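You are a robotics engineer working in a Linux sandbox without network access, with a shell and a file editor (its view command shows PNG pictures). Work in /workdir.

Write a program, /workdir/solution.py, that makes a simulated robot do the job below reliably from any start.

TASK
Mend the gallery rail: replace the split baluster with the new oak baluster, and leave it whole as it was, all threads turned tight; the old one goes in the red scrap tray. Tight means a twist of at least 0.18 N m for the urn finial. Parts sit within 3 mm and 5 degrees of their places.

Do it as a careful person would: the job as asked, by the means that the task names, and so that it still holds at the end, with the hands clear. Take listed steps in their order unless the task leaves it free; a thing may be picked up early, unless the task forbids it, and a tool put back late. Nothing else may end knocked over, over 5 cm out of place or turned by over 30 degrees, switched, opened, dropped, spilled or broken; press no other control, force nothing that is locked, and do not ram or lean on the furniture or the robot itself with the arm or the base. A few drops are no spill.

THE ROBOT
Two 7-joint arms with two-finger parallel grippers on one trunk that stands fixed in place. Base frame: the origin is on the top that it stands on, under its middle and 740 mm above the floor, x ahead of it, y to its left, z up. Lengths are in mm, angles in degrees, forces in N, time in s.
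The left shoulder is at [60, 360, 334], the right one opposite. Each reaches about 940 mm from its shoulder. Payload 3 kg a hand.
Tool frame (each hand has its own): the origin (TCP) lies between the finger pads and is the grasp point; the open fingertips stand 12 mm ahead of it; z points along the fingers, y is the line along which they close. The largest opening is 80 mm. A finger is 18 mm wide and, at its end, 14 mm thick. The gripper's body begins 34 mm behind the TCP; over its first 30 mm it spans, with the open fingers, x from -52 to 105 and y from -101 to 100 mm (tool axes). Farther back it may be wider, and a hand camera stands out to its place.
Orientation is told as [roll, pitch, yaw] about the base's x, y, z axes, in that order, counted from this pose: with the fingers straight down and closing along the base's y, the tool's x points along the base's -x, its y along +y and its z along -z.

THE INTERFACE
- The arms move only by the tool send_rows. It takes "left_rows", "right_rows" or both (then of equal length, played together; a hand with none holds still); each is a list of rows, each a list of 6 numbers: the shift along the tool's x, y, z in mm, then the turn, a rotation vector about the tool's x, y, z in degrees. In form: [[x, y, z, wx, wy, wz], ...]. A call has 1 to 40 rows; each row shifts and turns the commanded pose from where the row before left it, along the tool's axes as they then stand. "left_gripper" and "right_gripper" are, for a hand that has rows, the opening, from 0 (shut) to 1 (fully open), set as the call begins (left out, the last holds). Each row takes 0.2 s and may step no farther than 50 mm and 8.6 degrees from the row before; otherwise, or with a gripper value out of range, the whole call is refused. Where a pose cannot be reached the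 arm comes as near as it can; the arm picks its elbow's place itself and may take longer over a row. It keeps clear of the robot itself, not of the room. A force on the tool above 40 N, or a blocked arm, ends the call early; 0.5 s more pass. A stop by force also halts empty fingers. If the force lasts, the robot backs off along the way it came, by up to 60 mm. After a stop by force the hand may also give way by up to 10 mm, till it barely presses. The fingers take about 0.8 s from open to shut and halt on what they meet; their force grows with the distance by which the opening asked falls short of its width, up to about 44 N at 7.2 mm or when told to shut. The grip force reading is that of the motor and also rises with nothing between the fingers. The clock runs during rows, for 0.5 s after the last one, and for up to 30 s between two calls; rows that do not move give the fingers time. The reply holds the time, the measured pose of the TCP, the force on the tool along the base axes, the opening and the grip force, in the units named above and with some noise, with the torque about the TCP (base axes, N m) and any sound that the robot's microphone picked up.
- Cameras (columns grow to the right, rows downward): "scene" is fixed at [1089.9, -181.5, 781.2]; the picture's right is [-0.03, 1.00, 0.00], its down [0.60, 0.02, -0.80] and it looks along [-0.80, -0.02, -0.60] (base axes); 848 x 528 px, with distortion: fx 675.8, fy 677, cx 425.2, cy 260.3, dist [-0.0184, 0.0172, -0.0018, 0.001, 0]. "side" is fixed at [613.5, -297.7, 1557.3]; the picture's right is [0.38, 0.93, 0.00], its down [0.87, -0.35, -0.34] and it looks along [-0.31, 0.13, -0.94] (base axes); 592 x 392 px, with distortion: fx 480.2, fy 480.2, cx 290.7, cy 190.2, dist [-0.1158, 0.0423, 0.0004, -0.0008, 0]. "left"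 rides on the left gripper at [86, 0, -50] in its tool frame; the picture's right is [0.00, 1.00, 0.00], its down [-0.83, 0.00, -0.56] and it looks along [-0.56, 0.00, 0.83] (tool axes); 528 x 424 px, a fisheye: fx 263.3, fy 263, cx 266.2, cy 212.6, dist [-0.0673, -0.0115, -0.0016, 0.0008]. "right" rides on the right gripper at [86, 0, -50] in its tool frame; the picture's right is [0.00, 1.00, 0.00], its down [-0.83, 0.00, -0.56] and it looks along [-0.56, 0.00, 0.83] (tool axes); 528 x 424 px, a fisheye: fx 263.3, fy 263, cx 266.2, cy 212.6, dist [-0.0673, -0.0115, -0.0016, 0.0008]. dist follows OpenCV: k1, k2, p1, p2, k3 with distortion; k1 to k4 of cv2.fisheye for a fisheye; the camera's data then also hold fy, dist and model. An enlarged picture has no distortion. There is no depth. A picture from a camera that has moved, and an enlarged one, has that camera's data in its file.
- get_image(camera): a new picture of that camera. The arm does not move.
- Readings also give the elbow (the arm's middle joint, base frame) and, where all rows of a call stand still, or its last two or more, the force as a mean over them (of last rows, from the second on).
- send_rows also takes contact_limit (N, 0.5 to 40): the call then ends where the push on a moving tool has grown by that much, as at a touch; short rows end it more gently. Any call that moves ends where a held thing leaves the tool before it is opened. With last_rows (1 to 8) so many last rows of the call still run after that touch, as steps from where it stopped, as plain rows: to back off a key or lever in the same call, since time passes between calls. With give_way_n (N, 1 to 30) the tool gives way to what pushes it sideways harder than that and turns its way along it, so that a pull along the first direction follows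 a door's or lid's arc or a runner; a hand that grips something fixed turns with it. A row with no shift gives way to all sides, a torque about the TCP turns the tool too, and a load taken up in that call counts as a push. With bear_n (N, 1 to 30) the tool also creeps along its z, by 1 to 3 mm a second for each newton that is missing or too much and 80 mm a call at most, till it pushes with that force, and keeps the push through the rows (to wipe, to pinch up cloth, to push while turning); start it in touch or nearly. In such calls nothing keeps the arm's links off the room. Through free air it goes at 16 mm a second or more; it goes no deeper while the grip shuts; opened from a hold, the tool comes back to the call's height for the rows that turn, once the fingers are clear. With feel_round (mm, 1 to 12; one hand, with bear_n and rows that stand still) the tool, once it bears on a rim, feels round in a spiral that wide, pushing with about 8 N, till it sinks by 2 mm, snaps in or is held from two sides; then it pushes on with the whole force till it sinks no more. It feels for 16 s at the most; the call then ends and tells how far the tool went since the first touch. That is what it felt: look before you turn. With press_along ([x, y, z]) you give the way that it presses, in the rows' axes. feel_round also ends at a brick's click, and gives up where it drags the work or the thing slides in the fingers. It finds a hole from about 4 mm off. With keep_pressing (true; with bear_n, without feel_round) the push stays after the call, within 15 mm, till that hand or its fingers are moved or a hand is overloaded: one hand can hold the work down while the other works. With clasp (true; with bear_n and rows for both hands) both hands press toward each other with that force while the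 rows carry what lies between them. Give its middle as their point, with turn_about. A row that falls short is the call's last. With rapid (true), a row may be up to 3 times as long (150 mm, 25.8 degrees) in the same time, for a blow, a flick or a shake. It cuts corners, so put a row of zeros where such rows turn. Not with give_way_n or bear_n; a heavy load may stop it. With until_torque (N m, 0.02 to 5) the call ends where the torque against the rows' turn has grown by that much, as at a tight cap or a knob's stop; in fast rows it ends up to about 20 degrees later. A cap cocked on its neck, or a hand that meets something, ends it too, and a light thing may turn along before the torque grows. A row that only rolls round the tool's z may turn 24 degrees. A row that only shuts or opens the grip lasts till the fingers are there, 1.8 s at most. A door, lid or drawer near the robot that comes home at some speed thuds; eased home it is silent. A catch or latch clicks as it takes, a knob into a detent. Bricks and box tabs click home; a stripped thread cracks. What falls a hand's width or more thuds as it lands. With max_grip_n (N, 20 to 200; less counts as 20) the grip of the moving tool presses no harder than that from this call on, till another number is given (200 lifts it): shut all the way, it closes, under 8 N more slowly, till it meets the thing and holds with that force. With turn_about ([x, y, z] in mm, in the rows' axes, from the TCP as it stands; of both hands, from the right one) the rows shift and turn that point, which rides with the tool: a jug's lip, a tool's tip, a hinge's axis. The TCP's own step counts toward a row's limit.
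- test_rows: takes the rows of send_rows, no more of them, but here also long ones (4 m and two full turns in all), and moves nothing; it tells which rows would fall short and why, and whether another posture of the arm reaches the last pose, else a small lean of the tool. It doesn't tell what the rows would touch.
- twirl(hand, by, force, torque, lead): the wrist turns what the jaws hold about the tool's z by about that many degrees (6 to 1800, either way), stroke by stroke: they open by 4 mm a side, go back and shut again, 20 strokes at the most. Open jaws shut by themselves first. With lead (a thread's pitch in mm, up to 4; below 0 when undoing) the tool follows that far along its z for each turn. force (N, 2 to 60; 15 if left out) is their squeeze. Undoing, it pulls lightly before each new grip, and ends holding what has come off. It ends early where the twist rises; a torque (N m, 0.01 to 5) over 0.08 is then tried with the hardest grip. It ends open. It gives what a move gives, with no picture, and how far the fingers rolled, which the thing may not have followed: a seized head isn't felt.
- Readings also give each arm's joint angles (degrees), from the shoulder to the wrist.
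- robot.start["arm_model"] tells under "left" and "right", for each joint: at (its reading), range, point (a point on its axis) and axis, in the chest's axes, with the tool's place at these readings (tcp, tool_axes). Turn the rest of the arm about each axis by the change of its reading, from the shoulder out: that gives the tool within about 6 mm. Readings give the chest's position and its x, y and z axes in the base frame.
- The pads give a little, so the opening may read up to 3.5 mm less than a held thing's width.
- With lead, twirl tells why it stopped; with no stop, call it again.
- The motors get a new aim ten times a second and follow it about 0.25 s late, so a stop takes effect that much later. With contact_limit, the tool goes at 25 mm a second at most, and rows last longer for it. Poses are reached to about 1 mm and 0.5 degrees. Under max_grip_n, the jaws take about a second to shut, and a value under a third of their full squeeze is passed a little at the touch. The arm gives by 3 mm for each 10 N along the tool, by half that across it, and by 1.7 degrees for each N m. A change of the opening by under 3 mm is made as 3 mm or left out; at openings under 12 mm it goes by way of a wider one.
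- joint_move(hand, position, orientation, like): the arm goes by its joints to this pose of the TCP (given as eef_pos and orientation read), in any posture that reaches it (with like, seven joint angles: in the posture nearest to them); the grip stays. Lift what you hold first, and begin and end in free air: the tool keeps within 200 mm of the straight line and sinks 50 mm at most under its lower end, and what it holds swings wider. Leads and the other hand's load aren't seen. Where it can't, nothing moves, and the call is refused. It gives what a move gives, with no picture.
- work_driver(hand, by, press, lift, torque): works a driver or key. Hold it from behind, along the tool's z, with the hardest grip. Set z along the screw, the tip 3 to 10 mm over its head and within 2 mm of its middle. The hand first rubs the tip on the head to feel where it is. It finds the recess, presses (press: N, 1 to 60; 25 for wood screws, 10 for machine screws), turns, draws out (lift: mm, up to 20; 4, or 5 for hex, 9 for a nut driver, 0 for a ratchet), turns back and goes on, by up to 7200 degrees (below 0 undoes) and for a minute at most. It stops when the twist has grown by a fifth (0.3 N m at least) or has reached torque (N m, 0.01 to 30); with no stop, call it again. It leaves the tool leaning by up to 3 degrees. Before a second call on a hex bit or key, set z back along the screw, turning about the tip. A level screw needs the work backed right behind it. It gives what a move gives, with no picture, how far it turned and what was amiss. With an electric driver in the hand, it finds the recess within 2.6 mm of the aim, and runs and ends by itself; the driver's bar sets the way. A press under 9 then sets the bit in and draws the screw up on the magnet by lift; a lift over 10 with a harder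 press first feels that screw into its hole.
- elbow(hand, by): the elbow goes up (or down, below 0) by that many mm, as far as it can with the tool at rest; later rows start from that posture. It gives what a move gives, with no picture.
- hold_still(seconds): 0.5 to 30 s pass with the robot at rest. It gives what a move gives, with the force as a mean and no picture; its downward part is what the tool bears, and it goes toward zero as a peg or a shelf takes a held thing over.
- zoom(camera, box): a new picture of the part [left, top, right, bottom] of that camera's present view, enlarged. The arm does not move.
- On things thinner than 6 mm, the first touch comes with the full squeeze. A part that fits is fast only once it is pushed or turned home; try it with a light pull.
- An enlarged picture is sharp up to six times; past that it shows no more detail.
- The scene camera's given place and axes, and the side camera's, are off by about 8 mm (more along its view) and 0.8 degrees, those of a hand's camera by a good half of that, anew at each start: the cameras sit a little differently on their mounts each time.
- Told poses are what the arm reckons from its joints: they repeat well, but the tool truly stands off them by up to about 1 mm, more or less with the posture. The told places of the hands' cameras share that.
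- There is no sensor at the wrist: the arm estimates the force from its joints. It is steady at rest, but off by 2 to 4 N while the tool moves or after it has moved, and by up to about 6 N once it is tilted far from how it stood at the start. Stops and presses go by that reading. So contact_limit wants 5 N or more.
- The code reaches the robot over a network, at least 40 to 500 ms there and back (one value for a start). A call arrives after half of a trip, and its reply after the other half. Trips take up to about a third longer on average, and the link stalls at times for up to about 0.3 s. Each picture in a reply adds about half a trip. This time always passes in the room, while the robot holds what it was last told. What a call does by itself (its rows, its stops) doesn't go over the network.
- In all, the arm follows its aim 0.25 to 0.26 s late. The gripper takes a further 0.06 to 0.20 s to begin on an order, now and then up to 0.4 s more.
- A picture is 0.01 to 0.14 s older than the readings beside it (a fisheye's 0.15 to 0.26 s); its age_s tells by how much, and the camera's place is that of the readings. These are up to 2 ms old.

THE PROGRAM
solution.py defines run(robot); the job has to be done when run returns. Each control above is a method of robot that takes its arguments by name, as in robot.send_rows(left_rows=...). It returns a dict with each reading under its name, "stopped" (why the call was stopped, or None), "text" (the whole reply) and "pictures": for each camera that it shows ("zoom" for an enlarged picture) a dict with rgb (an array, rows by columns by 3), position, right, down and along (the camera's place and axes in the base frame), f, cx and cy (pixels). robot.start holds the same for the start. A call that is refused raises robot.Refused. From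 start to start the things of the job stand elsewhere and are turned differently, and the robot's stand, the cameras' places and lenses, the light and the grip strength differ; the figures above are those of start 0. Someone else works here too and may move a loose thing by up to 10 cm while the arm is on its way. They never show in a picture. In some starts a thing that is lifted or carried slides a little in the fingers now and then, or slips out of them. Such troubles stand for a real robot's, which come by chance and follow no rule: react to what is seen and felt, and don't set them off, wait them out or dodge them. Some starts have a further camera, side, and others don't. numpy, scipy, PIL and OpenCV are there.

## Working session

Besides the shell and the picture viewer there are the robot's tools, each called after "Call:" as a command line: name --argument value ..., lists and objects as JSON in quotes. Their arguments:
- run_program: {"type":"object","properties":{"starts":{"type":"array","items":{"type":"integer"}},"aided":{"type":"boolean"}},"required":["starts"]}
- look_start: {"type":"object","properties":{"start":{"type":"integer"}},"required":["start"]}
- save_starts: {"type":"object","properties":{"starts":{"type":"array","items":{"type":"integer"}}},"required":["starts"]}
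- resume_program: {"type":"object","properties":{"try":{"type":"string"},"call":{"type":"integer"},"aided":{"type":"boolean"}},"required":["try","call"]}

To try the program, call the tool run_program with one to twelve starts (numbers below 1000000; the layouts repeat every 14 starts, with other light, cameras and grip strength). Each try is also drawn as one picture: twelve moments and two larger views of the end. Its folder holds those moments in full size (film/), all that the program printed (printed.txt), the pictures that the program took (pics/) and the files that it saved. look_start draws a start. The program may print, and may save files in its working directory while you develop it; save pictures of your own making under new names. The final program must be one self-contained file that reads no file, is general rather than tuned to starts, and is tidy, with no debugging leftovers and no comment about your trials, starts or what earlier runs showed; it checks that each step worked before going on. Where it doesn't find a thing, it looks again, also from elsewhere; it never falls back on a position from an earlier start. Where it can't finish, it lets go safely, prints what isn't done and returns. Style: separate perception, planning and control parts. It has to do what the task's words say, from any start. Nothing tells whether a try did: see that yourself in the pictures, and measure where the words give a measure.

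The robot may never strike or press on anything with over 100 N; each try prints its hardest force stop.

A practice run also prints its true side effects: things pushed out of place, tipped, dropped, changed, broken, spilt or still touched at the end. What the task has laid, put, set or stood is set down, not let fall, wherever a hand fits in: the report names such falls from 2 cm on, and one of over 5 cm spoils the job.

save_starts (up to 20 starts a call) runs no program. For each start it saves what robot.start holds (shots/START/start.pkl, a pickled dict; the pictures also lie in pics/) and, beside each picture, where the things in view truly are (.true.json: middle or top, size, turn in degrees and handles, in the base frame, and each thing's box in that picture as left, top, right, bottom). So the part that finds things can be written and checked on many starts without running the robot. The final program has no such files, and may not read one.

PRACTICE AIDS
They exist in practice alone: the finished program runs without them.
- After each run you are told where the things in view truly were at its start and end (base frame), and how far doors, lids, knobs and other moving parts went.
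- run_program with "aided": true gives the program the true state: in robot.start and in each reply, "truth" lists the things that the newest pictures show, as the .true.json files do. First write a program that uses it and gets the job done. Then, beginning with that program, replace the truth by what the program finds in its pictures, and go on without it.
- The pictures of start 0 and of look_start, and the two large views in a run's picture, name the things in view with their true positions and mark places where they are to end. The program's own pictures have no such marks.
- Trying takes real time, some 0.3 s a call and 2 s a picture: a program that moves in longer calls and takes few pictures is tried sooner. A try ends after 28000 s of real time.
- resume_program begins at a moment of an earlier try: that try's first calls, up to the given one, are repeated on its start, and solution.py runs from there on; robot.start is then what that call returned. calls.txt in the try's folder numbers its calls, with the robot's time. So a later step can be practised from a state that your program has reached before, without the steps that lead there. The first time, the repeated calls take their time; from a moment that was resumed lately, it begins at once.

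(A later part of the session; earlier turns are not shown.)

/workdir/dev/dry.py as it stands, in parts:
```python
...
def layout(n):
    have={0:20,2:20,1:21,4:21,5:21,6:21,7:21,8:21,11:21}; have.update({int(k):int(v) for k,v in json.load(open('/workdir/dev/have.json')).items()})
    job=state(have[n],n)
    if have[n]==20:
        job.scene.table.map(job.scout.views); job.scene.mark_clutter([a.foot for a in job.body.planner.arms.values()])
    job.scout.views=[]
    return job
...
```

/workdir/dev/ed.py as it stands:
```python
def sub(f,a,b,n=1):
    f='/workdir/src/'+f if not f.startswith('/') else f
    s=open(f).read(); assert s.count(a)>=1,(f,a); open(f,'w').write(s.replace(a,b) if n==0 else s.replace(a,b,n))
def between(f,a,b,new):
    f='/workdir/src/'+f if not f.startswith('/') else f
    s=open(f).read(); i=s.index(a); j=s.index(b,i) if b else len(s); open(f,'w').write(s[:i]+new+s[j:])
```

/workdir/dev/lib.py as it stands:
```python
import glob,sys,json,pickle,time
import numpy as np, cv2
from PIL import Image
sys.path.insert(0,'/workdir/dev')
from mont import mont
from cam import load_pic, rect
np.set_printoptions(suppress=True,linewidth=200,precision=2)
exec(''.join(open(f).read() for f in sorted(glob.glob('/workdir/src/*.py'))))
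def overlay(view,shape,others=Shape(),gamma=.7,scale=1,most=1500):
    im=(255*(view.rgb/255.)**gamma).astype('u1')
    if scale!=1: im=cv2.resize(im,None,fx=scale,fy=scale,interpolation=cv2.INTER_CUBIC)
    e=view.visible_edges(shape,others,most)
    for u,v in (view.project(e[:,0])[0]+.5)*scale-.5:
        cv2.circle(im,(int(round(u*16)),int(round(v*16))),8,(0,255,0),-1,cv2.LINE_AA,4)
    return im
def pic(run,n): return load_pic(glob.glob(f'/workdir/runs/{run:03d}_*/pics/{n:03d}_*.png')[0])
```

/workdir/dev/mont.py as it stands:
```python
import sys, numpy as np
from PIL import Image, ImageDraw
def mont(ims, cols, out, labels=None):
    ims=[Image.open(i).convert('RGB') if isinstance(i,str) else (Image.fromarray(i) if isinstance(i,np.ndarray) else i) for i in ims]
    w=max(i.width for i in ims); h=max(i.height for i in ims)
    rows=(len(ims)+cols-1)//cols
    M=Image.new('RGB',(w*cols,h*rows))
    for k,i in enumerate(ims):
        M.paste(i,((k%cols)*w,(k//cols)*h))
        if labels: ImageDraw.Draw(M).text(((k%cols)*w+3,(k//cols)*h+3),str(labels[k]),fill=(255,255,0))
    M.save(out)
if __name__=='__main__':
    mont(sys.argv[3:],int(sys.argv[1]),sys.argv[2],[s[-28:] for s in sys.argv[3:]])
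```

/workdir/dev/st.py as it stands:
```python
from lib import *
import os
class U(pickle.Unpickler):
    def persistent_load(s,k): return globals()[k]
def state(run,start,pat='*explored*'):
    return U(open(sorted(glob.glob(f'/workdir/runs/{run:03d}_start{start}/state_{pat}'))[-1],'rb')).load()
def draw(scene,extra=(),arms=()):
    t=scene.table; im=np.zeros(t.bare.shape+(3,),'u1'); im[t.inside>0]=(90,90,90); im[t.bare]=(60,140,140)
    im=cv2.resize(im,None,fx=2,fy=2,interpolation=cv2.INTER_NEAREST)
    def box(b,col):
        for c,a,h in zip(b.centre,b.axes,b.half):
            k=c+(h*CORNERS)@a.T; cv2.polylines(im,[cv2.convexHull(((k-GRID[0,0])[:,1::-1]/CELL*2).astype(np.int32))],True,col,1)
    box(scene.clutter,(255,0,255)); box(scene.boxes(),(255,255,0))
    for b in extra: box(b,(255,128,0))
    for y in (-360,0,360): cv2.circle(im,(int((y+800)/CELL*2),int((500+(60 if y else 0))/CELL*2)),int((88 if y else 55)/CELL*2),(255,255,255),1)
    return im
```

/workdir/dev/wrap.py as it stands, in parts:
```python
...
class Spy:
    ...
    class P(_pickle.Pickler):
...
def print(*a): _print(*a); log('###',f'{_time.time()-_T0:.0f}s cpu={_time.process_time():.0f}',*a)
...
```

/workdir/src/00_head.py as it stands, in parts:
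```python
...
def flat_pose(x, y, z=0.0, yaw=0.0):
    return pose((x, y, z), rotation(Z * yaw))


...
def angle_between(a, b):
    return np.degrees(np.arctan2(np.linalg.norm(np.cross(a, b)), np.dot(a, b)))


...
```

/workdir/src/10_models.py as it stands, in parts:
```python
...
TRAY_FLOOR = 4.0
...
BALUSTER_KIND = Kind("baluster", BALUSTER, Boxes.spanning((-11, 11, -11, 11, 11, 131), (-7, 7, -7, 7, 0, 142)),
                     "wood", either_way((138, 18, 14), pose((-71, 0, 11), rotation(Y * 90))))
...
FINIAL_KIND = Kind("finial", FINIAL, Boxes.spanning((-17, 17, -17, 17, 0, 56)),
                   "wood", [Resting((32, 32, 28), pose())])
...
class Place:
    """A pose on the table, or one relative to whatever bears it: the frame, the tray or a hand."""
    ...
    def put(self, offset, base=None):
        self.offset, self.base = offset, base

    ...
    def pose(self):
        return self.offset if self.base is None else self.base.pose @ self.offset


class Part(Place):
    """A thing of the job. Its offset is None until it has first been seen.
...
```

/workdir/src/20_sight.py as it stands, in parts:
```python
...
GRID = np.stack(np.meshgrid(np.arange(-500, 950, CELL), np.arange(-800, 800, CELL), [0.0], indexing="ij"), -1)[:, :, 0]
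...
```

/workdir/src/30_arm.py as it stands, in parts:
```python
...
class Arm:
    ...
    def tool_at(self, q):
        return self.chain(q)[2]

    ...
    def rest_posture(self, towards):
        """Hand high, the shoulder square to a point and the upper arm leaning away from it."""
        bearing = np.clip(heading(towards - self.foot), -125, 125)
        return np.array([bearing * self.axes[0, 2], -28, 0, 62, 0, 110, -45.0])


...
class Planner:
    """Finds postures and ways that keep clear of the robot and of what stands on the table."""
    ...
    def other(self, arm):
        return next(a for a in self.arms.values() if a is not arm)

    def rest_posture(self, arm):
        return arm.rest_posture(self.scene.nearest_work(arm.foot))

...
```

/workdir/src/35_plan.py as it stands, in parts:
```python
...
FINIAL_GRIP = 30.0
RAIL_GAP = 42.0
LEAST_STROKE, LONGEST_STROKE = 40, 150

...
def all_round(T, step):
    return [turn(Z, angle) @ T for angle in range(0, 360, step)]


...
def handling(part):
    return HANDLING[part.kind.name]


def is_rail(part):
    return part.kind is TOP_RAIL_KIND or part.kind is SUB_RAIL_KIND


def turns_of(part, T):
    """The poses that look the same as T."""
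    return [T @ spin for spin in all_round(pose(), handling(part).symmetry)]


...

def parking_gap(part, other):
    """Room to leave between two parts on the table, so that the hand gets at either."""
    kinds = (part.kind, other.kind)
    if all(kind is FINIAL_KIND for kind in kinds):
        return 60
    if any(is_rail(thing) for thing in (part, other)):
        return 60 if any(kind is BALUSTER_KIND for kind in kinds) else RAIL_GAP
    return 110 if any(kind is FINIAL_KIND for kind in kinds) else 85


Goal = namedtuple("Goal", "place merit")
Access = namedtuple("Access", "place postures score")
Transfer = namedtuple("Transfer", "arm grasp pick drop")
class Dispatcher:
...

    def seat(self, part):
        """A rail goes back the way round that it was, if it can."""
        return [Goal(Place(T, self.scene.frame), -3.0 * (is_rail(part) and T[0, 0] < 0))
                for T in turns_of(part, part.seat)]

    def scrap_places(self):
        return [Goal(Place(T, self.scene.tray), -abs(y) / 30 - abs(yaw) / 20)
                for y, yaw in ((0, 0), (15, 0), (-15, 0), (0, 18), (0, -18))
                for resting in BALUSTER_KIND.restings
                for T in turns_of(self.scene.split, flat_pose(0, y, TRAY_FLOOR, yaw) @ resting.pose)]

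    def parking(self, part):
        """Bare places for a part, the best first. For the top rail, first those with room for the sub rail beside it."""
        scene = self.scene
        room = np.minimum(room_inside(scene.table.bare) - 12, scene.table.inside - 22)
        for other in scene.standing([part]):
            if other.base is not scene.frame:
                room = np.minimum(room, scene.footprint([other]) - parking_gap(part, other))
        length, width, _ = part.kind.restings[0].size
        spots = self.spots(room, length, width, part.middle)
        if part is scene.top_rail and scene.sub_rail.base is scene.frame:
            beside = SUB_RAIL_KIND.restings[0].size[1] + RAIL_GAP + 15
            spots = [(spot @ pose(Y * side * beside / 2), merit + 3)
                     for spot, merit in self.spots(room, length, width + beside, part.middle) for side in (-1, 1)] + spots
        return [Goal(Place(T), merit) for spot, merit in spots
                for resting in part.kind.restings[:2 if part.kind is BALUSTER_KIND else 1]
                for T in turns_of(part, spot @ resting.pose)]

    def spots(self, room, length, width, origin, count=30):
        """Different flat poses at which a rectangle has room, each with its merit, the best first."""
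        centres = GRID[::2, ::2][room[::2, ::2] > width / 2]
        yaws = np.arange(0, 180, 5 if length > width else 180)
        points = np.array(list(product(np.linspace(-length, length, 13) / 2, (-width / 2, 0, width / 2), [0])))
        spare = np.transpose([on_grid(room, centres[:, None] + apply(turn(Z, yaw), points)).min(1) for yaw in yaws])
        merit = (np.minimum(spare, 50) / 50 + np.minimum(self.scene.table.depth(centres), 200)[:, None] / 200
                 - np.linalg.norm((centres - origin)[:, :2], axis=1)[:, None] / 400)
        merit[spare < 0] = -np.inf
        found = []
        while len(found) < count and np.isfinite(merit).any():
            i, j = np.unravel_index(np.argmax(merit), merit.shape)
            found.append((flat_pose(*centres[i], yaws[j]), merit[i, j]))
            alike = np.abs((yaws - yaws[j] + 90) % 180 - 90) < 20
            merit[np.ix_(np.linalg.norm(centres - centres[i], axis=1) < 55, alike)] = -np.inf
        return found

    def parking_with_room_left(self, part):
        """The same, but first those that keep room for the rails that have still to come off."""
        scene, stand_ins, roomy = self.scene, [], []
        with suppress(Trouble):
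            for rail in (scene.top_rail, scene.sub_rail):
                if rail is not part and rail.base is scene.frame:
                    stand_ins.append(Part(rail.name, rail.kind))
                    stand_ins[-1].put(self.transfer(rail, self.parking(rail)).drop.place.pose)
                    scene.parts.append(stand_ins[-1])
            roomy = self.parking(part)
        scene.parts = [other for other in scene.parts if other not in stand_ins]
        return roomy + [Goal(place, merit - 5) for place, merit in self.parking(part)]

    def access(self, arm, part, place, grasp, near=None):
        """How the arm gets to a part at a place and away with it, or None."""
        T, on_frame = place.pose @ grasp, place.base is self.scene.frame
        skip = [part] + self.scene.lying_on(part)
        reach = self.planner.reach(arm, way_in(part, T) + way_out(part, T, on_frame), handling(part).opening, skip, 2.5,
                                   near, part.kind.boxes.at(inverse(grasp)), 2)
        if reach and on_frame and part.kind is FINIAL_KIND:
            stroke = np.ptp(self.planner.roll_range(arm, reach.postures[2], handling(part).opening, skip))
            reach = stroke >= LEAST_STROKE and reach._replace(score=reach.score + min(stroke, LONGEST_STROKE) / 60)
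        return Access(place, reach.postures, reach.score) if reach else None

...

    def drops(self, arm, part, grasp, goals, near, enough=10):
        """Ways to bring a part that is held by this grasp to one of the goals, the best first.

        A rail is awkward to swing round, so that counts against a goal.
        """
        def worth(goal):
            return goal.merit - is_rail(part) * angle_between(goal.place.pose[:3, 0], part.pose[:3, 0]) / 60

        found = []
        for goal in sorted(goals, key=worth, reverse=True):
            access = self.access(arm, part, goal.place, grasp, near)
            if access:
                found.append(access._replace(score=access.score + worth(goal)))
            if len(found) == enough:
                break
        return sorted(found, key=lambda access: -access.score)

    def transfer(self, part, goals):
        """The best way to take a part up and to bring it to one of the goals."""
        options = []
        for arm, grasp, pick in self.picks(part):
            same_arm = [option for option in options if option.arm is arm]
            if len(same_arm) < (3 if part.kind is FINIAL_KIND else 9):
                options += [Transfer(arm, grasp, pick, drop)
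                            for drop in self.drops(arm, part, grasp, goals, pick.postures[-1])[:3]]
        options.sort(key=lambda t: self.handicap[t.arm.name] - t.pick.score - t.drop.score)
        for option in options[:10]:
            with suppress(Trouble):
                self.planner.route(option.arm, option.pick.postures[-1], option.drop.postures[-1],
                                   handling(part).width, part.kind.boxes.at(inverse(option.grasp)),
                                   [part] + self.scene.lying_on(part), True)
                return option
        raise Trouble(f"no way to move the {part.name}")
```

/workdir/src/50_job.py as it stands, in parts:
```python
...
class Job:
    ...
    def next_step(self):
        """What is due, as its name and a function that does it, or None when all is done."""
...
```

```bash
cd /workdir/dev && cat /tmp/d1.txt; pkill -f dry.py; cat > t23.py <<'E'
from dry import *
import lib
job=layout(0); sc,d,P=job.scene,job.dispatcher,job.body.planner
for a in P.arms.values(): a.q=P.rest_posture(a)
_r=Planner.route
def r(s,arm,a,b,*k):
    t=time.time()
    try: w=_r(s,arm,a,b,*k); print('ok',len(w),end=' '); return w
    except Trouble: print('FAIL',end=' '); raise
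    finally: T=arm.tool_at([a,b]); print(arm.name,a.astype(int),b.astype(int),T[:,:3,3].astype(int).tolist(),round(time.time()-t),flush=True)
Planner.route=r
job.next_step()[1].__call__ if 0 else None
g=d.parking_with_room_left(sc.finials[0]); print(len(g)); d.transfer(sc.finials[0],g)
E
OMP_NUM_THREADS=1 python3 t23.py 2>&1 | tail -22
```

```text
ok 1 right [ 27 -44  42 163  36  69  10] [ 59  36  11 101  -2  53  25] [[148, -87, 234], [264, 225, 95]] 0
FAIL right [ 25 -60  52 168  48  67   6] [ 98 -44  89 169  79  45  42] [[148, -87, 233], [-209, -280, 94]] 6
FAIL left [ 43  -8  35 143   7  44 102] [  53   72   73   99  -74   71 -137] [[148, -87, 233], [-159, -249, 93]] 8
ok 3 right [  25  -59   52  168   47   67 -173] [ 113  -35   87  170   74   37 -145] [[148, -87, 233], [-219, -350, 94]] 5
720
FAIL left [ 14  41  89 124 -47  64 -21] [ 69  51  45  91 -42  55 -20] [[1, -170, 249], [-129, -299, 109]] 6
FAIL left [ 14  41  89 124 -47  64 -21] [  69   51   45   91  -42   55 -110] [[1, -170, 249], [-129, -299, 109]] 7
FAIL left [ 14  41  89 124 -47  64 -21] [ 71  50  43  92 -40  54  68] [[1, -170, 249], [-129, -299, 109]] 6
Traceback (most recent call last):
  File "/workdir/dev/t23.py", line 13, in <module>
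    g=d.parking_with_room_left(sc.finials[0]); print(len(g)); d.transfer(sc.finials[0],g)
                                                              ~~~~~~~~~~^^^^^^^^^^^^^^^^^
  File "<string>", line 1250, in transfer
lib.Trouble: no way to move the finial
```

```bash
cd /workdir/dev && python3 - <<'E'
from ed import *
between('35_plan.py','def parking_gap','Goal = ','''def parking_gap(part, other):
    """Room to leave between two parts on the table, so that the fingers get at either."""
    return 60 if any(thing.kind is BALUSTER_KIND for thing in (part, other)) else FINGER_ROOM


''')
sub('35_plan.py','RAIL_GAP = 42.0\n','FINGER_ROOM = 42.0\nHAND_ROOM = {"top rail": 120, "sub rail": 120, "baluster": 160, "tray": 160}   # from the middle, for a tall neighbour\n')
sub('35_plan.py','RAIL_GAP','FINGER_ROOM',0)
sub('35_plan.py','''parking_gap(part, other))
''','''parking_gap(part, other))
                if part.kind is FINIAL_KIND:
                    room = np.minimum(room, np.linalg.norm(GRID - other.middle, axis=-1) - HAND_ROOM.get(other.kind.name, 0))
''')
sub('35_plan.py','Goal = namedtuple("Goal", "place merit")','Goal = namedtuple("Goal", "places merit")   # the places of a goal differ only in how the part is turned')
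between('35_plan.py','    def seat(','    def parking(','''    def seat(self, part):
        """A rail goes back the way round that it was, if it can."""
        return [Goal([Place(T, self.scene.frame)], -5.0 * (is_rail(part) and T[0, 0] < 0))
                for T in turns_of(part, part.seat)]

    def scrap_places(self):
        return [Goal([Place(T, self.scene.tray) for T in turns_of(self.scene.split, spot @ resting.pose)], merit)
                for y, yaw, merit in ((0, 0, 0), (15, 0, -0.5), (-15, 0, -0.5), (0, 18, -1), (0, -18, -1))
                for spot in [flat_pose(0, y, TRAY_FLOOR, yaw)] for resting in BALUSTER_KIND.restings]

''')
between('35_plan.py','        return [Goal(Place(T), merit) for spot','    def spots','''        restings = part.kind.restings[:2 if part.kind is BALUSTER_KIND else 1]
        return [Goal([Place(T) for resting in restings for T in turns_of(part, spot @ resting.pose, 60)], merit)
                for spot, merit in spots]

''')
sub('35_plan.py','''def turns_of(part, T):
    """The poses that look the same as T."""
    return [T @ spin for spin in all_round(pose(), handling(part).symmetry)]''','''def turns_of(part, T, least_step=0):
    """The poses that look the same as T."""
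    return [T @ spin for spin in all_round(pose(), max(handling(part).symmetry, least_step))]''')
sub('35_plan.py','''                 - np.linalg.norm((centres - origin)[:, :2], axis=1)[:, None] / 400)''','''                 + (np.minimum(centres[:, 0], 200) / 200 - np.linalg.norm((centres - origin)[:, :2], axis=1) / 400)[:, None])''')
between('35_plan.py','    def parking_with_room_left','    def access','''    def parking_with_room_left(self, part):
        """The same, but for a finial first those that keep room for the rails that have still to come off."""
        scene, stand_ins = self.scene, []
        with suppress(Trouble):
            for rail in (scene.top_rail, scene.sub_rail):
                if part.kind is FINIAL_KIND and rail.base is scene.frame:
                    place = self.transfer(rail, self.parking(rail)).drop.place
                    stand_ins.append(Part(rail.name, rail.kind))
                    stand_ins[-1].put(place.pose)
                    scene.parts.append(stand_ins[-1])
        roomy = self.parking(part) if stand_ins else []
        scene.parts = [other for other in scene.parts if other not in stand_ins]
        return [Goal(places, merit + 5) for places, merit in roomy] + self.parking(part)

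''')
between('35_plan.py','    def drops(','    def transfer','''    def drops(self, arm, part, grasp, goals, near, enough=5):
        """Ways to bring a part that is held by this grasp to one of the goals, the best first.

        A rail is awkward to swing round, so that counts against a place.
        """
        found = []
        for places, merit in sorted(goals, key=lambda goal: -goal.merit):
            ways = []
            for access in filter(None, (self.access(arm, part, place, grasp, near) for place in places)):
                swing = is_rail(part) * angle_between(access.place.pose[:3, 0], part.pose[:3, 0])
                ways.append(access._replace(score=access.score + merit - swing / 60))
            found += sorted(ways, key=lambda access: -access.score)[:1]
            if len(found) == enough:
                break
        return sorted(found, key=lambda access: -access.score)

''')
sub('35_plan.py','''            if len(same_arm) < (3 if part.kind is FINIAL_KIND else 9):
                options += [Transfer(arm, grasp, pick, drop)
                            for drop in self.drops(arm, part, grasp, goals, pick.postures[-1])[:3]]''','''            if len(same_arm) < (4 if part.kind is FINIAL_KIND else 10):
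                options += [Transfer(arm, grasp, pick, drop)
                            for drop in self.drops(arm, part, grasp, goals, pick.postures[-1])]''')
sub('35_plan.py','for option in options[:10]:','for option in options:')
E
(OMP_NUM_THREADS=1 timeout 570 python3 dry.py 4 2 > /tmp/d1.txt 2>&1 &) ; OMP_NUM_THREADS=1 timeout 560 python3 dry.py 0 1; cat /tmp/d1.txt
```

```text
0 cpu 137 finia:l 1.3/5.9 w3,5 [(-85), (150)] 22s | finia:l 2.2/5.7 w4,3 [(-145), (150)] 20s | top r:r -1.0/3.6 w2,1  10s | sub r:l -0.2/-1.5 w1,2  11s | split:l -1.5/-1.0 w2,2  5s | new b:r -0.4/-1.2 w3,4  7s | sub r:l -0.4/-1.7 w1,2  2s | top r:r -1.0/-1.2 w3,2  3s | finia:l -1.2/1.3 w2,5 [(-35), (130)] 10s | finia:l -0.6/2.2 w3,3 [(-150), (140)] 9s
1 cpu 145 finia:l 1.2/5.8 w3,4 [(-10), (115)] 25s | finia:l 2.2/5.4 w1,5 [(-150), (70)] 25s | top r:r -1.0/3.4 w3,1  11s | sub r:r -2.1/-0.9 w1,2  10s | split:l -1.4/-1.0 w1,2  5s | new b:l -0.7/-1.4 w1,4  4s | sub r:r -1.6/-10.2 w4,3  5s | top r:r -0.9/-1.0 w3,1  2s | finia:l -1.2/1.2 w2,6 [(-70), (55)] 9s | finia:l -1.0/2.1 w4,3 [(-120), (150)] 14s
4 cpu 96 finia:l -0.1/5.3 w3,3 [(-25), (15)] 16s | finia:r 2.2/5.0 w2,4 [(-150), (150)] 24s | top r:r -1.0/2.8 w3,1  11s | FAIL take off the sub rail: no way to move the sub rail
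2 cpu 72 FAIL take off the finial: no free way for the arm
```

```bash
cd /workdir; wc -l src/*.py dev/*.py; cat src/00_head.py src/10_models.py
```

```text
   154 src/00_head.py
   205 src/10_models.py
   287 src/20_sight.py
   104 src/25_scene.py
   289 src/30_arm.py
   208 src/35_plan.py
   223 src/40_control.py
   233 src/45_scout.py
   181 src/47_joiner.py
   125 src/50_job.py
    63 dev/base.py
    41 dev/bundle.py
    40 dev/cam.py
    30 dev/dry.py
    20 dev/e1.py
    25 dev/e2.py
    57 dev/e3.py
    47 dev/e4.py
    30 dev/e5.py
     6 dev/ed.py
     5 dev/fake.py
    39 dev/kin.py
    16 dev/lib.py
    13 dev/mont.py
    11 dev/o1.py
    11 dev/o2.py
    13 dev/o3.py
    29 dev/o4.py
     8 dev/o5.py
    16 dev/st.py
    17 dev/t1.py
    12 dev/t10.py
    35 dev/t11.py
    11 dev/t12.py
    15 dev/t13.py
    22 dev/t14.py
    12 dev/t15.py
    18 dev/t16.py
     3 dev/t17.py
    12 dev/t18.py
     8 dev/t19.py
     9 dev/t2.py
     3 dev/t21.py
    12 dev/t22.py
    13 dev/t23.py
    19 dev/t3.py
    35 dev/t4.py
     9 dev/t5.py
    18 dev/t6.py
    12 dev/t7.py
    18 dev/t8.py
    20 dev/t9.py
    96 dev/wrap.py
    11 dev/x1.py
    25 dev/x2.py
    20 dev/x3.py
    20 dev/x4.py
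    26 dev/x5.py
    10 dev/x6.py
    12 dev/x7.py
     6 dev/x8.py
  3088 total
"""Replace the split baluster of the gallery rail.

The rail is taken apart from the top (finials, top rail, sub rail), the split
baluster is laid in the scrap tray, the new one is set in its mortise, and the
parts go back in the order of the assembly card.

Sections: geometry, part models, perception, planning, control, the job.
Lengths are in mm, angles in degrees, poses are 4 x 4 matrices.
"""
from collections import namedtuple
from contextlib import suppress
from copy import copy
from functools import cached_property
from itertools import product

import cv2
import numpy as np
from scipy import ndimage
from scipy.optimize import least_squares
from scipy.spatial.transform import Rotation

HANDS = ("left", "right")


class Trouble(Exception):
    """A step did not work as planned."""


class Refusal(Trouble):
    """The robot would not make a move."""


# =============================================================================
# Geometry
# =============================================================================

X, Y, Z = np.eye(3)
FINGERS_DOWN = np.diag([-1.0, 1.0, -1.0])
CORNERS = np.array(list(product((-1, 1), repeat=3)))


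def pose(position=(0, 0, 0), axes=np.eye(3)):
    T = np.eye(4)
    T[:3, :3], T[:3, 3] = axes, position
    return T


def rotation(vector):
    return Rotation.from_rotvec(vector, degrees=True).as_matrix()


def rotation_vector(R):
    return Rotation.from_matrix(R).as_rotvec(degrees=True)


def turn(axis, angle):
    return pose(axes=rotation(axis * angle))


def flat_pose(x, y, z=0.0, yaw=0.0):
    return pose((x, y, z), rotation(Z * yaw))


def shifted(T, offset):
    return pose(T[:3, 3] + offset, T[:3, :3])


def inverse(T):
    return pose(-T[:3, :3].T @ T[:3, 3], T[:3, :3].T)


def apply(T, points):
    return np.asarray(points, float) @ T[:3, :3].T + T[:3, 3]


def twist(six):
    """The pose given by a shift and a rotation vector."""
    return pose(six[:3], rotation(six[3:]))


def untwist(T):
    return np.r_[T[:3, 3], rotation_vector(T[:3, :3])]


def heading(vector):
    return np.degrees(np.arctan2(vector[1], vector[0]))


def angle_between(a, b):
    return np.degrees(np.arctan2(np.linalg.norm(np.cross(a, b)), np.dot(a, b)))


def unit(v):
    return v / np.maximum(np.linalg.norm(v, axis=-1, keepdims=True), 1e-9)


def tool_down(position, yaw):
    return pose(position, rotation(Z * yaw) @ FINGERS_DOWN)


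def interpolate(A, B, step, swing):
    """Poses on the straight way from A (left out) to B."""
    move, spin = B[:3, 3] - A[:3, 3], rotation_vector(A[:3, :3].T @ B[:3, :3])
    count = int(np.ceil(max(np.linalg.norm(move) / step, np.linalg.norm(spin) / swing, 1e-6)))
    return [pose(A[:3, 3] + move * s, A[:3, :3] @ rotation(spin * s))
            for s in np.arange(1, count + 1) / count]


class Boxes:
    """A set of oriented boxes."""

    def __init__(self, centre=(), axes=(), half=()):
        self.centre = np.reshape(centre, (-1, 3))
        self.axes = np.reshape(axes, (-1, 3, 3))
        self.half = np.reshape(half, (-1, 3))

    @classmethod
    def spanning(cls, *spans):
        """Boxes along the axes, each given as (x0, x1, y0, y1, z0, z1)."""
        spans = np.reshape(spans, (-1, 3, 2))
        return cls(spans.mean(2), [np.eye(3)] * len(spans), np.ptp(spans, axis=2) / 2)

    def __add__(self, other):
        return Boxes(np.r_[self.centre, other.centre], np.r_[self.axes, other.axes],
                     np.r_[self.half, other.half])

    def at(self, T):
        return Boxes(apply(T, self.centre), T[:3, :3] @ self.axes, self.half)

    def distance(self, points):
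        """Signed distance of points (..., 3) from each box (..., boxes)."""
        local = (points[..., None, None, :] - self.centre[:, None]) @ self.axes
        out = np.abs(local[..., 0, :]) - self.half
        return np.linalg.norm(np.maximum(out, 0), axis=-1) + np.minimum(out.max(-1), 0)

    def gap(self, poses, other):
        """Lower bound of the distance to other boxes, with these carried to each of the poses."""
        if not len(self.half) or not len(other.half):
            return np.full(len(poses), np.inf)
        axes = poses[:, None, :3, :3] @ self.axes
        centre = self.centre @ poses[:, :3, :3].transpose(0, 2, 1) + poses[:, None, :3, 3]
        offset = (other.centre - centre[:, :, None])[..., None, :]
        overlap = np.abs(axes.transpose(0, 1, 3, 2)[:, :, None] @ other.axes)
        along_own = (np.abs(offset @ axes[:, :, None])[..., 0, :] - self.half[:, None]
                     - (overlap @ other.half[..., None])[..., 0])
        along_other = (np.abs(offset @ other.axes)[..., 0, :] - other.half
                       - (self.half[:, None, None] @ overlap)[..., 0, :])
        return np.maximum(along_own.max(-1), along_other.max(-1)).min((1, 2))

    def lowest(self, poses):
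        """Height of the lowest corner at each of the poses."""
        up = poses[:, 2, :3]
        reach = (np.abs(np.einsum("ni,bij->nbj", up, self.axes)) * self.half).sum(-1)
        return (up @ self.centre.T + poses[:, 2, 3:] - reach).min(1)


# =============================================================================
# Part models
# =============================================================================

FACETS = 28
EDGE_SPACING = 1.5


class Shape:
    """A rigid body of convex pieces, with points spread along its edges.

    edges:  point, direction and the normals of the two faces that meet there
    planes: the faces of each piece; bounds: a sphere round each piece
    """

    def __init__(self, edges=(), planes=(), bounds=()):
        self.edges = np.reshape(edges, (-1, 4, 3))
        self.planes = np.reshape(planes, (-1, FACETS + 2, 4))
        self.bounds = np.reshape(bounds, (-1, 4))

    def __add__(self, other):
        return Shape(np.r_[self.edges, other.edges], np.r_[self.planes, other.planes],
                     np.r_[self.bounds, other.bounds])

    def at(self, T):
        edges = self.edges @ T[:3, :3].T
        edges[:, 0] += T[:3, 3]
        return Shape(edges, self.planes @ inverse(T), np.c_[apply(T, self.bounds[:, :3]), self.bounds[:, 3]])

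    def blank(self):
        """The same body as a mere obstacle to the view."""
        return Shape((), self.planes, self.bounds)

    def hides(self, eye, points):
        """Which of the points lie behind or inside a piece."""
        if len(points) > 2000:
            return np.concatenate([self.hides(eye, some) for some in np.array_split(points, len(points) // 1500 + 1)])
        length = np.linalg.norm(points - eye, axis=1)
        rays, centres = (points - eye) / length[:, None], self.bounds[:, :3] - eye
        aside = (centres ** 2).sum(1) - (rays @ centres.T) ** 2
        ray, piece = np.nonzero(aside < self.bounds[:, 3] ** 2)
        height = (self.planes @ np.r_[eye, 1] + 0.08)[piece]
        slope = np.einsum("npi,ni->np", self.planes[piece, :, :3], rays[ray])
        meet = -height / np.where(np.abs(slope) < 1e-9, 1e-9, slope)
        enter = np.where(slope <= -1e-9, meet, 0).max(1)
        leave = np.minimum(np.where(slope > -1e-9, meet, np.inf).min(1), length[ray])
        hidden = np.zeros(len(points), bool)
        hidden[ray[enter < leave]] = True
        return hidden


def edge_points(start, end, normal_a, normal_b):
    start, end, normal_a, normal_b = (np.reshape(v, (-1, 3)) for v in (start, end, normal_a, normal_b))
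    counts = np.ceil(np.linalg.norm(end - start, axis=1) / EDGE_SPACING).astype(int)
    index = np.repeat(np.arange(len(counts)), counts)
    share = (np.arange(len(index)) - np.repeat(np.cumsum(counts) - counts, counts) + 0.5) / counts[index]
    way = (end - start)[index]
    return np.stack([start[index] + way * share[:, None], unit(way), normal_a[index], normal_b[index]], 1)


def loft(rings):
    """The solid through polygons that follow each other along z, each running anticlockwise."""
    rings = np.array(rings, float)
    ahead = np.roll(rings, -1, 1)
    sides = unit(np.cross(ahead[1:] - rings[:-1], rings[1:] - ahead[:-1]))
    cap = np.broadcast_to(Z, sides[:1].shape)
    edges = np.r_[edge_points(rings, ahead, np.r_[-cap, sides], np.r_[sides, cap]),
                  edge_points(rings[:-1], rings[1:], sides, np.roll(sides, 1, 1))]
    planes, bounds = [], []
    for low, high, normals in zip(rings, rings[1:], sides):
        if high[0, 2] > low[0, 2]:
            corners = np.r_[low, high]
            normals = np.resize(np.r_[normals, [Z, -Z]], (FACETS + 2, 3))
            planes.append(np.c_[normals, -(normals @ corners.T).max(1)])
            bounds.append(np.r_[corners.mean(0), np.linalg.norm(corners - corners.mean(0), axis=1).max()])
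    return Shape(edges, planes, bounds)


def circle(radius, z):
    angle = np.arange(FACETS) * 2 * np.pi / FACETS
    return np.c_[radius * np.cos(angle), radius * np.sin(angle), np.full(FACETS, z)]


def rectangle(x, y, z):
    return np.array([(x, y, z), (-x, y, z), (-x, -y, z), (x, -y, z)], float)


def turned(*profile):
    return loft([circle(radius, z) for radius, z in profile])


def moulded(stretch, *profile):
    """A block with this profile of half widths and heights all round, and longer along x by stretch each way."""
    return loft([rectangle(half + stretch, half, z) for half, z in profile])


def hole(rim):
    """The rim of a hole in a top face."""
    ahead = np.roll(rim, -1, 0)
    return Shape(edge_points(rim, ahead, np.broadcast_to(Z, rim.shape), unit(np.cross(Z, ahead - rim))))


def in_a_row(shape, places):
    return sum((shape.at(flat_pose(x, 0)) for x in places), Shape())


def solid(boxes, grown=0.0):
    return sum((loft([rectangle(*half[:2], z) for z in (-half[2], half[2])]).at(pose(centre, axes))
                for centre, axes, half in zip(boxes.centre, boxes.axes, boxes.half + grown)), Shape()).blank()


MORTISES = (-112.0, -56.0, 0.0, 56.0, 112.0)
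STUDS = (-168.0, 168.0)
BASE_TOP, POST_TOP, STUD_TOP = 30.0, 150.0, 189.0
BALUSTER_SEAT, TOP_RAIL_SEAT, FINIAL_SEAT = 19.0, 164.0, 182.0
TRAY_FLOOR = 4.0
THREAD_PITCH = 1.0
TABLE_SIZE = (1200, 720)

STUD = turned((2.9, POST_TOP), (2.9, STUD_TOP - 0.9), (2.05, STUD_TOP))
POST_SECTION = [(20, -17), (20, 17), (17, 20), (-17, 20), (-20, 17), (-20, -17), (-17, -20), (17, -20)]
FRAME = (moulded(166, (33.9, 0), (33.9, 25.6), (30.1, BASE_TOP))
         + in_a_row(hole(rectangle(7.3, 7.3, BASE_TOP)), MORTISES)
         + in_a_row(loft([[(x, y, z) for x, y in POST_SECTION] for z in (BASE_TOP, POST_TOP)]) + STUD, STUDS))
BALUSTER = (moulded(0, (5.4, 0), (7, 1.6), (7, 11)) + moulded(0, (11, 11), (11, 29), (9, 31.4))
            + turned((7.5, 31.4), (10, 33), (10, 35.5), (5.8, 39.1), (9, 44.3), (10.6, 52), (10.2, 60), (7.8, 73),
                     (6, 87.5), (5, 101), (8.6, 102.6), (8.6, 105.1), (6, 106.5), (8.4, 113))
            + moulded(0, (9, 113), (11, 115), (11, 131)) + moulded(0, (7, 131), (7, 140.4), (5.4, 142)))
SUB_RAIL = (moulded(170, (19.1, 0), (20, 0.9), (20, 13.1), (19.1, 14)) + in_a_row(hole(rectangle(7.3, 7.3, 14)), MORTISES)
            + in_a_row(hole(circle(3.55, 14)), STUDS))
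TOP_RAIL = (moulded(171.5, (23, 0), (25.55, 2.6), (25.6, 12), (23.3, 16.2), (20.6, 18))
            + in_a_row(hole(circle(3.55, 18)), STUDS))
FINIAL = turned((14.9, 0), (14.9, 3.9), (7.7, 8.7), (8.6, 12.2), (11.85, 14.9), (15.9, 19.9), (17.45, 26.75),
                (17.35, 33.9), (14.5, 37.7), (15.75, 39.95), (4.05, 48.15), (5.15, 51.9), (1.95, 55.9))
TRAY = moulded(30, (60, 0), (60, 30)) + hole(rectangle(86, 56, 30))

# A way to rest on a top: the length, width and height that the part then has, and its pose, centred and along x.
Resting = namedtuple("Resting", "size pose")
Kind = namedtuple("Kind", "name shape boxes colour restings")


def either_way(size, T):
    return [Resting(size, T), Resting(size, turn(Z, 180) @ T)]


FRAME_KIND = Kind("frame", FRAME,
                  Boxes.spanning((-200, 200, -34, 34, 0, BASE_TOP),
                                 *[(x - 20, x + 20, -20, 20, BASE_TOP, POST_TOP) for x in STUDS],
                                 *[(x - 3, x + 3, -3, 3, POST_TOP, STUD_TOP) for x in STUDS]),
                  "wood", [])
BALUSTER_KIND = Kind("baluster", BALUSTER, Boxes.spanning((-11, 11, -11, 11, 11, 131), (-7, 7, -7, 7, 0, 142)),
                     "wood", either_way((138, 18, 14), pose((-71, 0, 11), rotation(Y * 90))))
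SUB_RAIL_KIND = Kind("sub rail", SUB_RAIL, Boxes.spanning((-190, 190, -20, 20, 0, 14)),
                     "wood", [Resting((380, 40, 10), pose())])
TOP_RAIL_KIND = Kind("top rail", TOP_RAIL, Boxes.spanning((-197, 197, -25.5, 25.5, 0, 18)),
                     "wood", [Resting((394, 51, 12), pose())])
FINIAL_KIND = Kind("finial", FINIAL, Boxes.spanning((-17, 17, -17, 17, 0, 56)),
                   "wood", [Resting((32, 32, 28), pose())])
TRAY_KIND = Kind("tray", TRAY,
                 Boxes.spanning((-90, 90, -60, -56, 0, 30), (-90, 90, 56, 60, 0, 30),
                                (-90, -86, -60, 60, 0, 30), (86, 90, -60, 60, 0, 30)),
                 "red", [Resting((180, 120, 20), pose())])


class Place:
    """A pose on the table, or one relative to whatever bears it: the frame, the tray or a hand."""

    def __init__(self, offset=None, base=None):
        self.put(offset, base)

    def put(self, offset, base=None):
        self.offset, self.base = offset, base

    @property
    def pose(self):
        return self.offset if self.base is None else self.base.pose @ self.offset


class Part(Place):
    """A thing of the job. Its offset is None until it has first been seen.

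    lost:   it is no longer where it was last known to be
    astray: it is on the frame, but not properly in its seat
    tight:  its thread has been turned tight
    """

    def __init__(self, name, kind, seat=None):
        super().__init__()
        self.name, self.kind, self.seat = name, kind, seat
        self.lost, self.astray, self.tight = seat is None, False, False

    @property
    def middle(self):
        return apply(self.pose, self.kind.boxes.centre.mean(0))

    def lose(self):
        """Notes that it has to be looked for on the table."""
        self.put(self.pose)
        self.lost = True

    def note(self, T):
        """Notes where it has been seen, on whatever bears it."""
        self.offset, self.lost = T if self.base is None else inverse(self.base.pose) @ T, False
```

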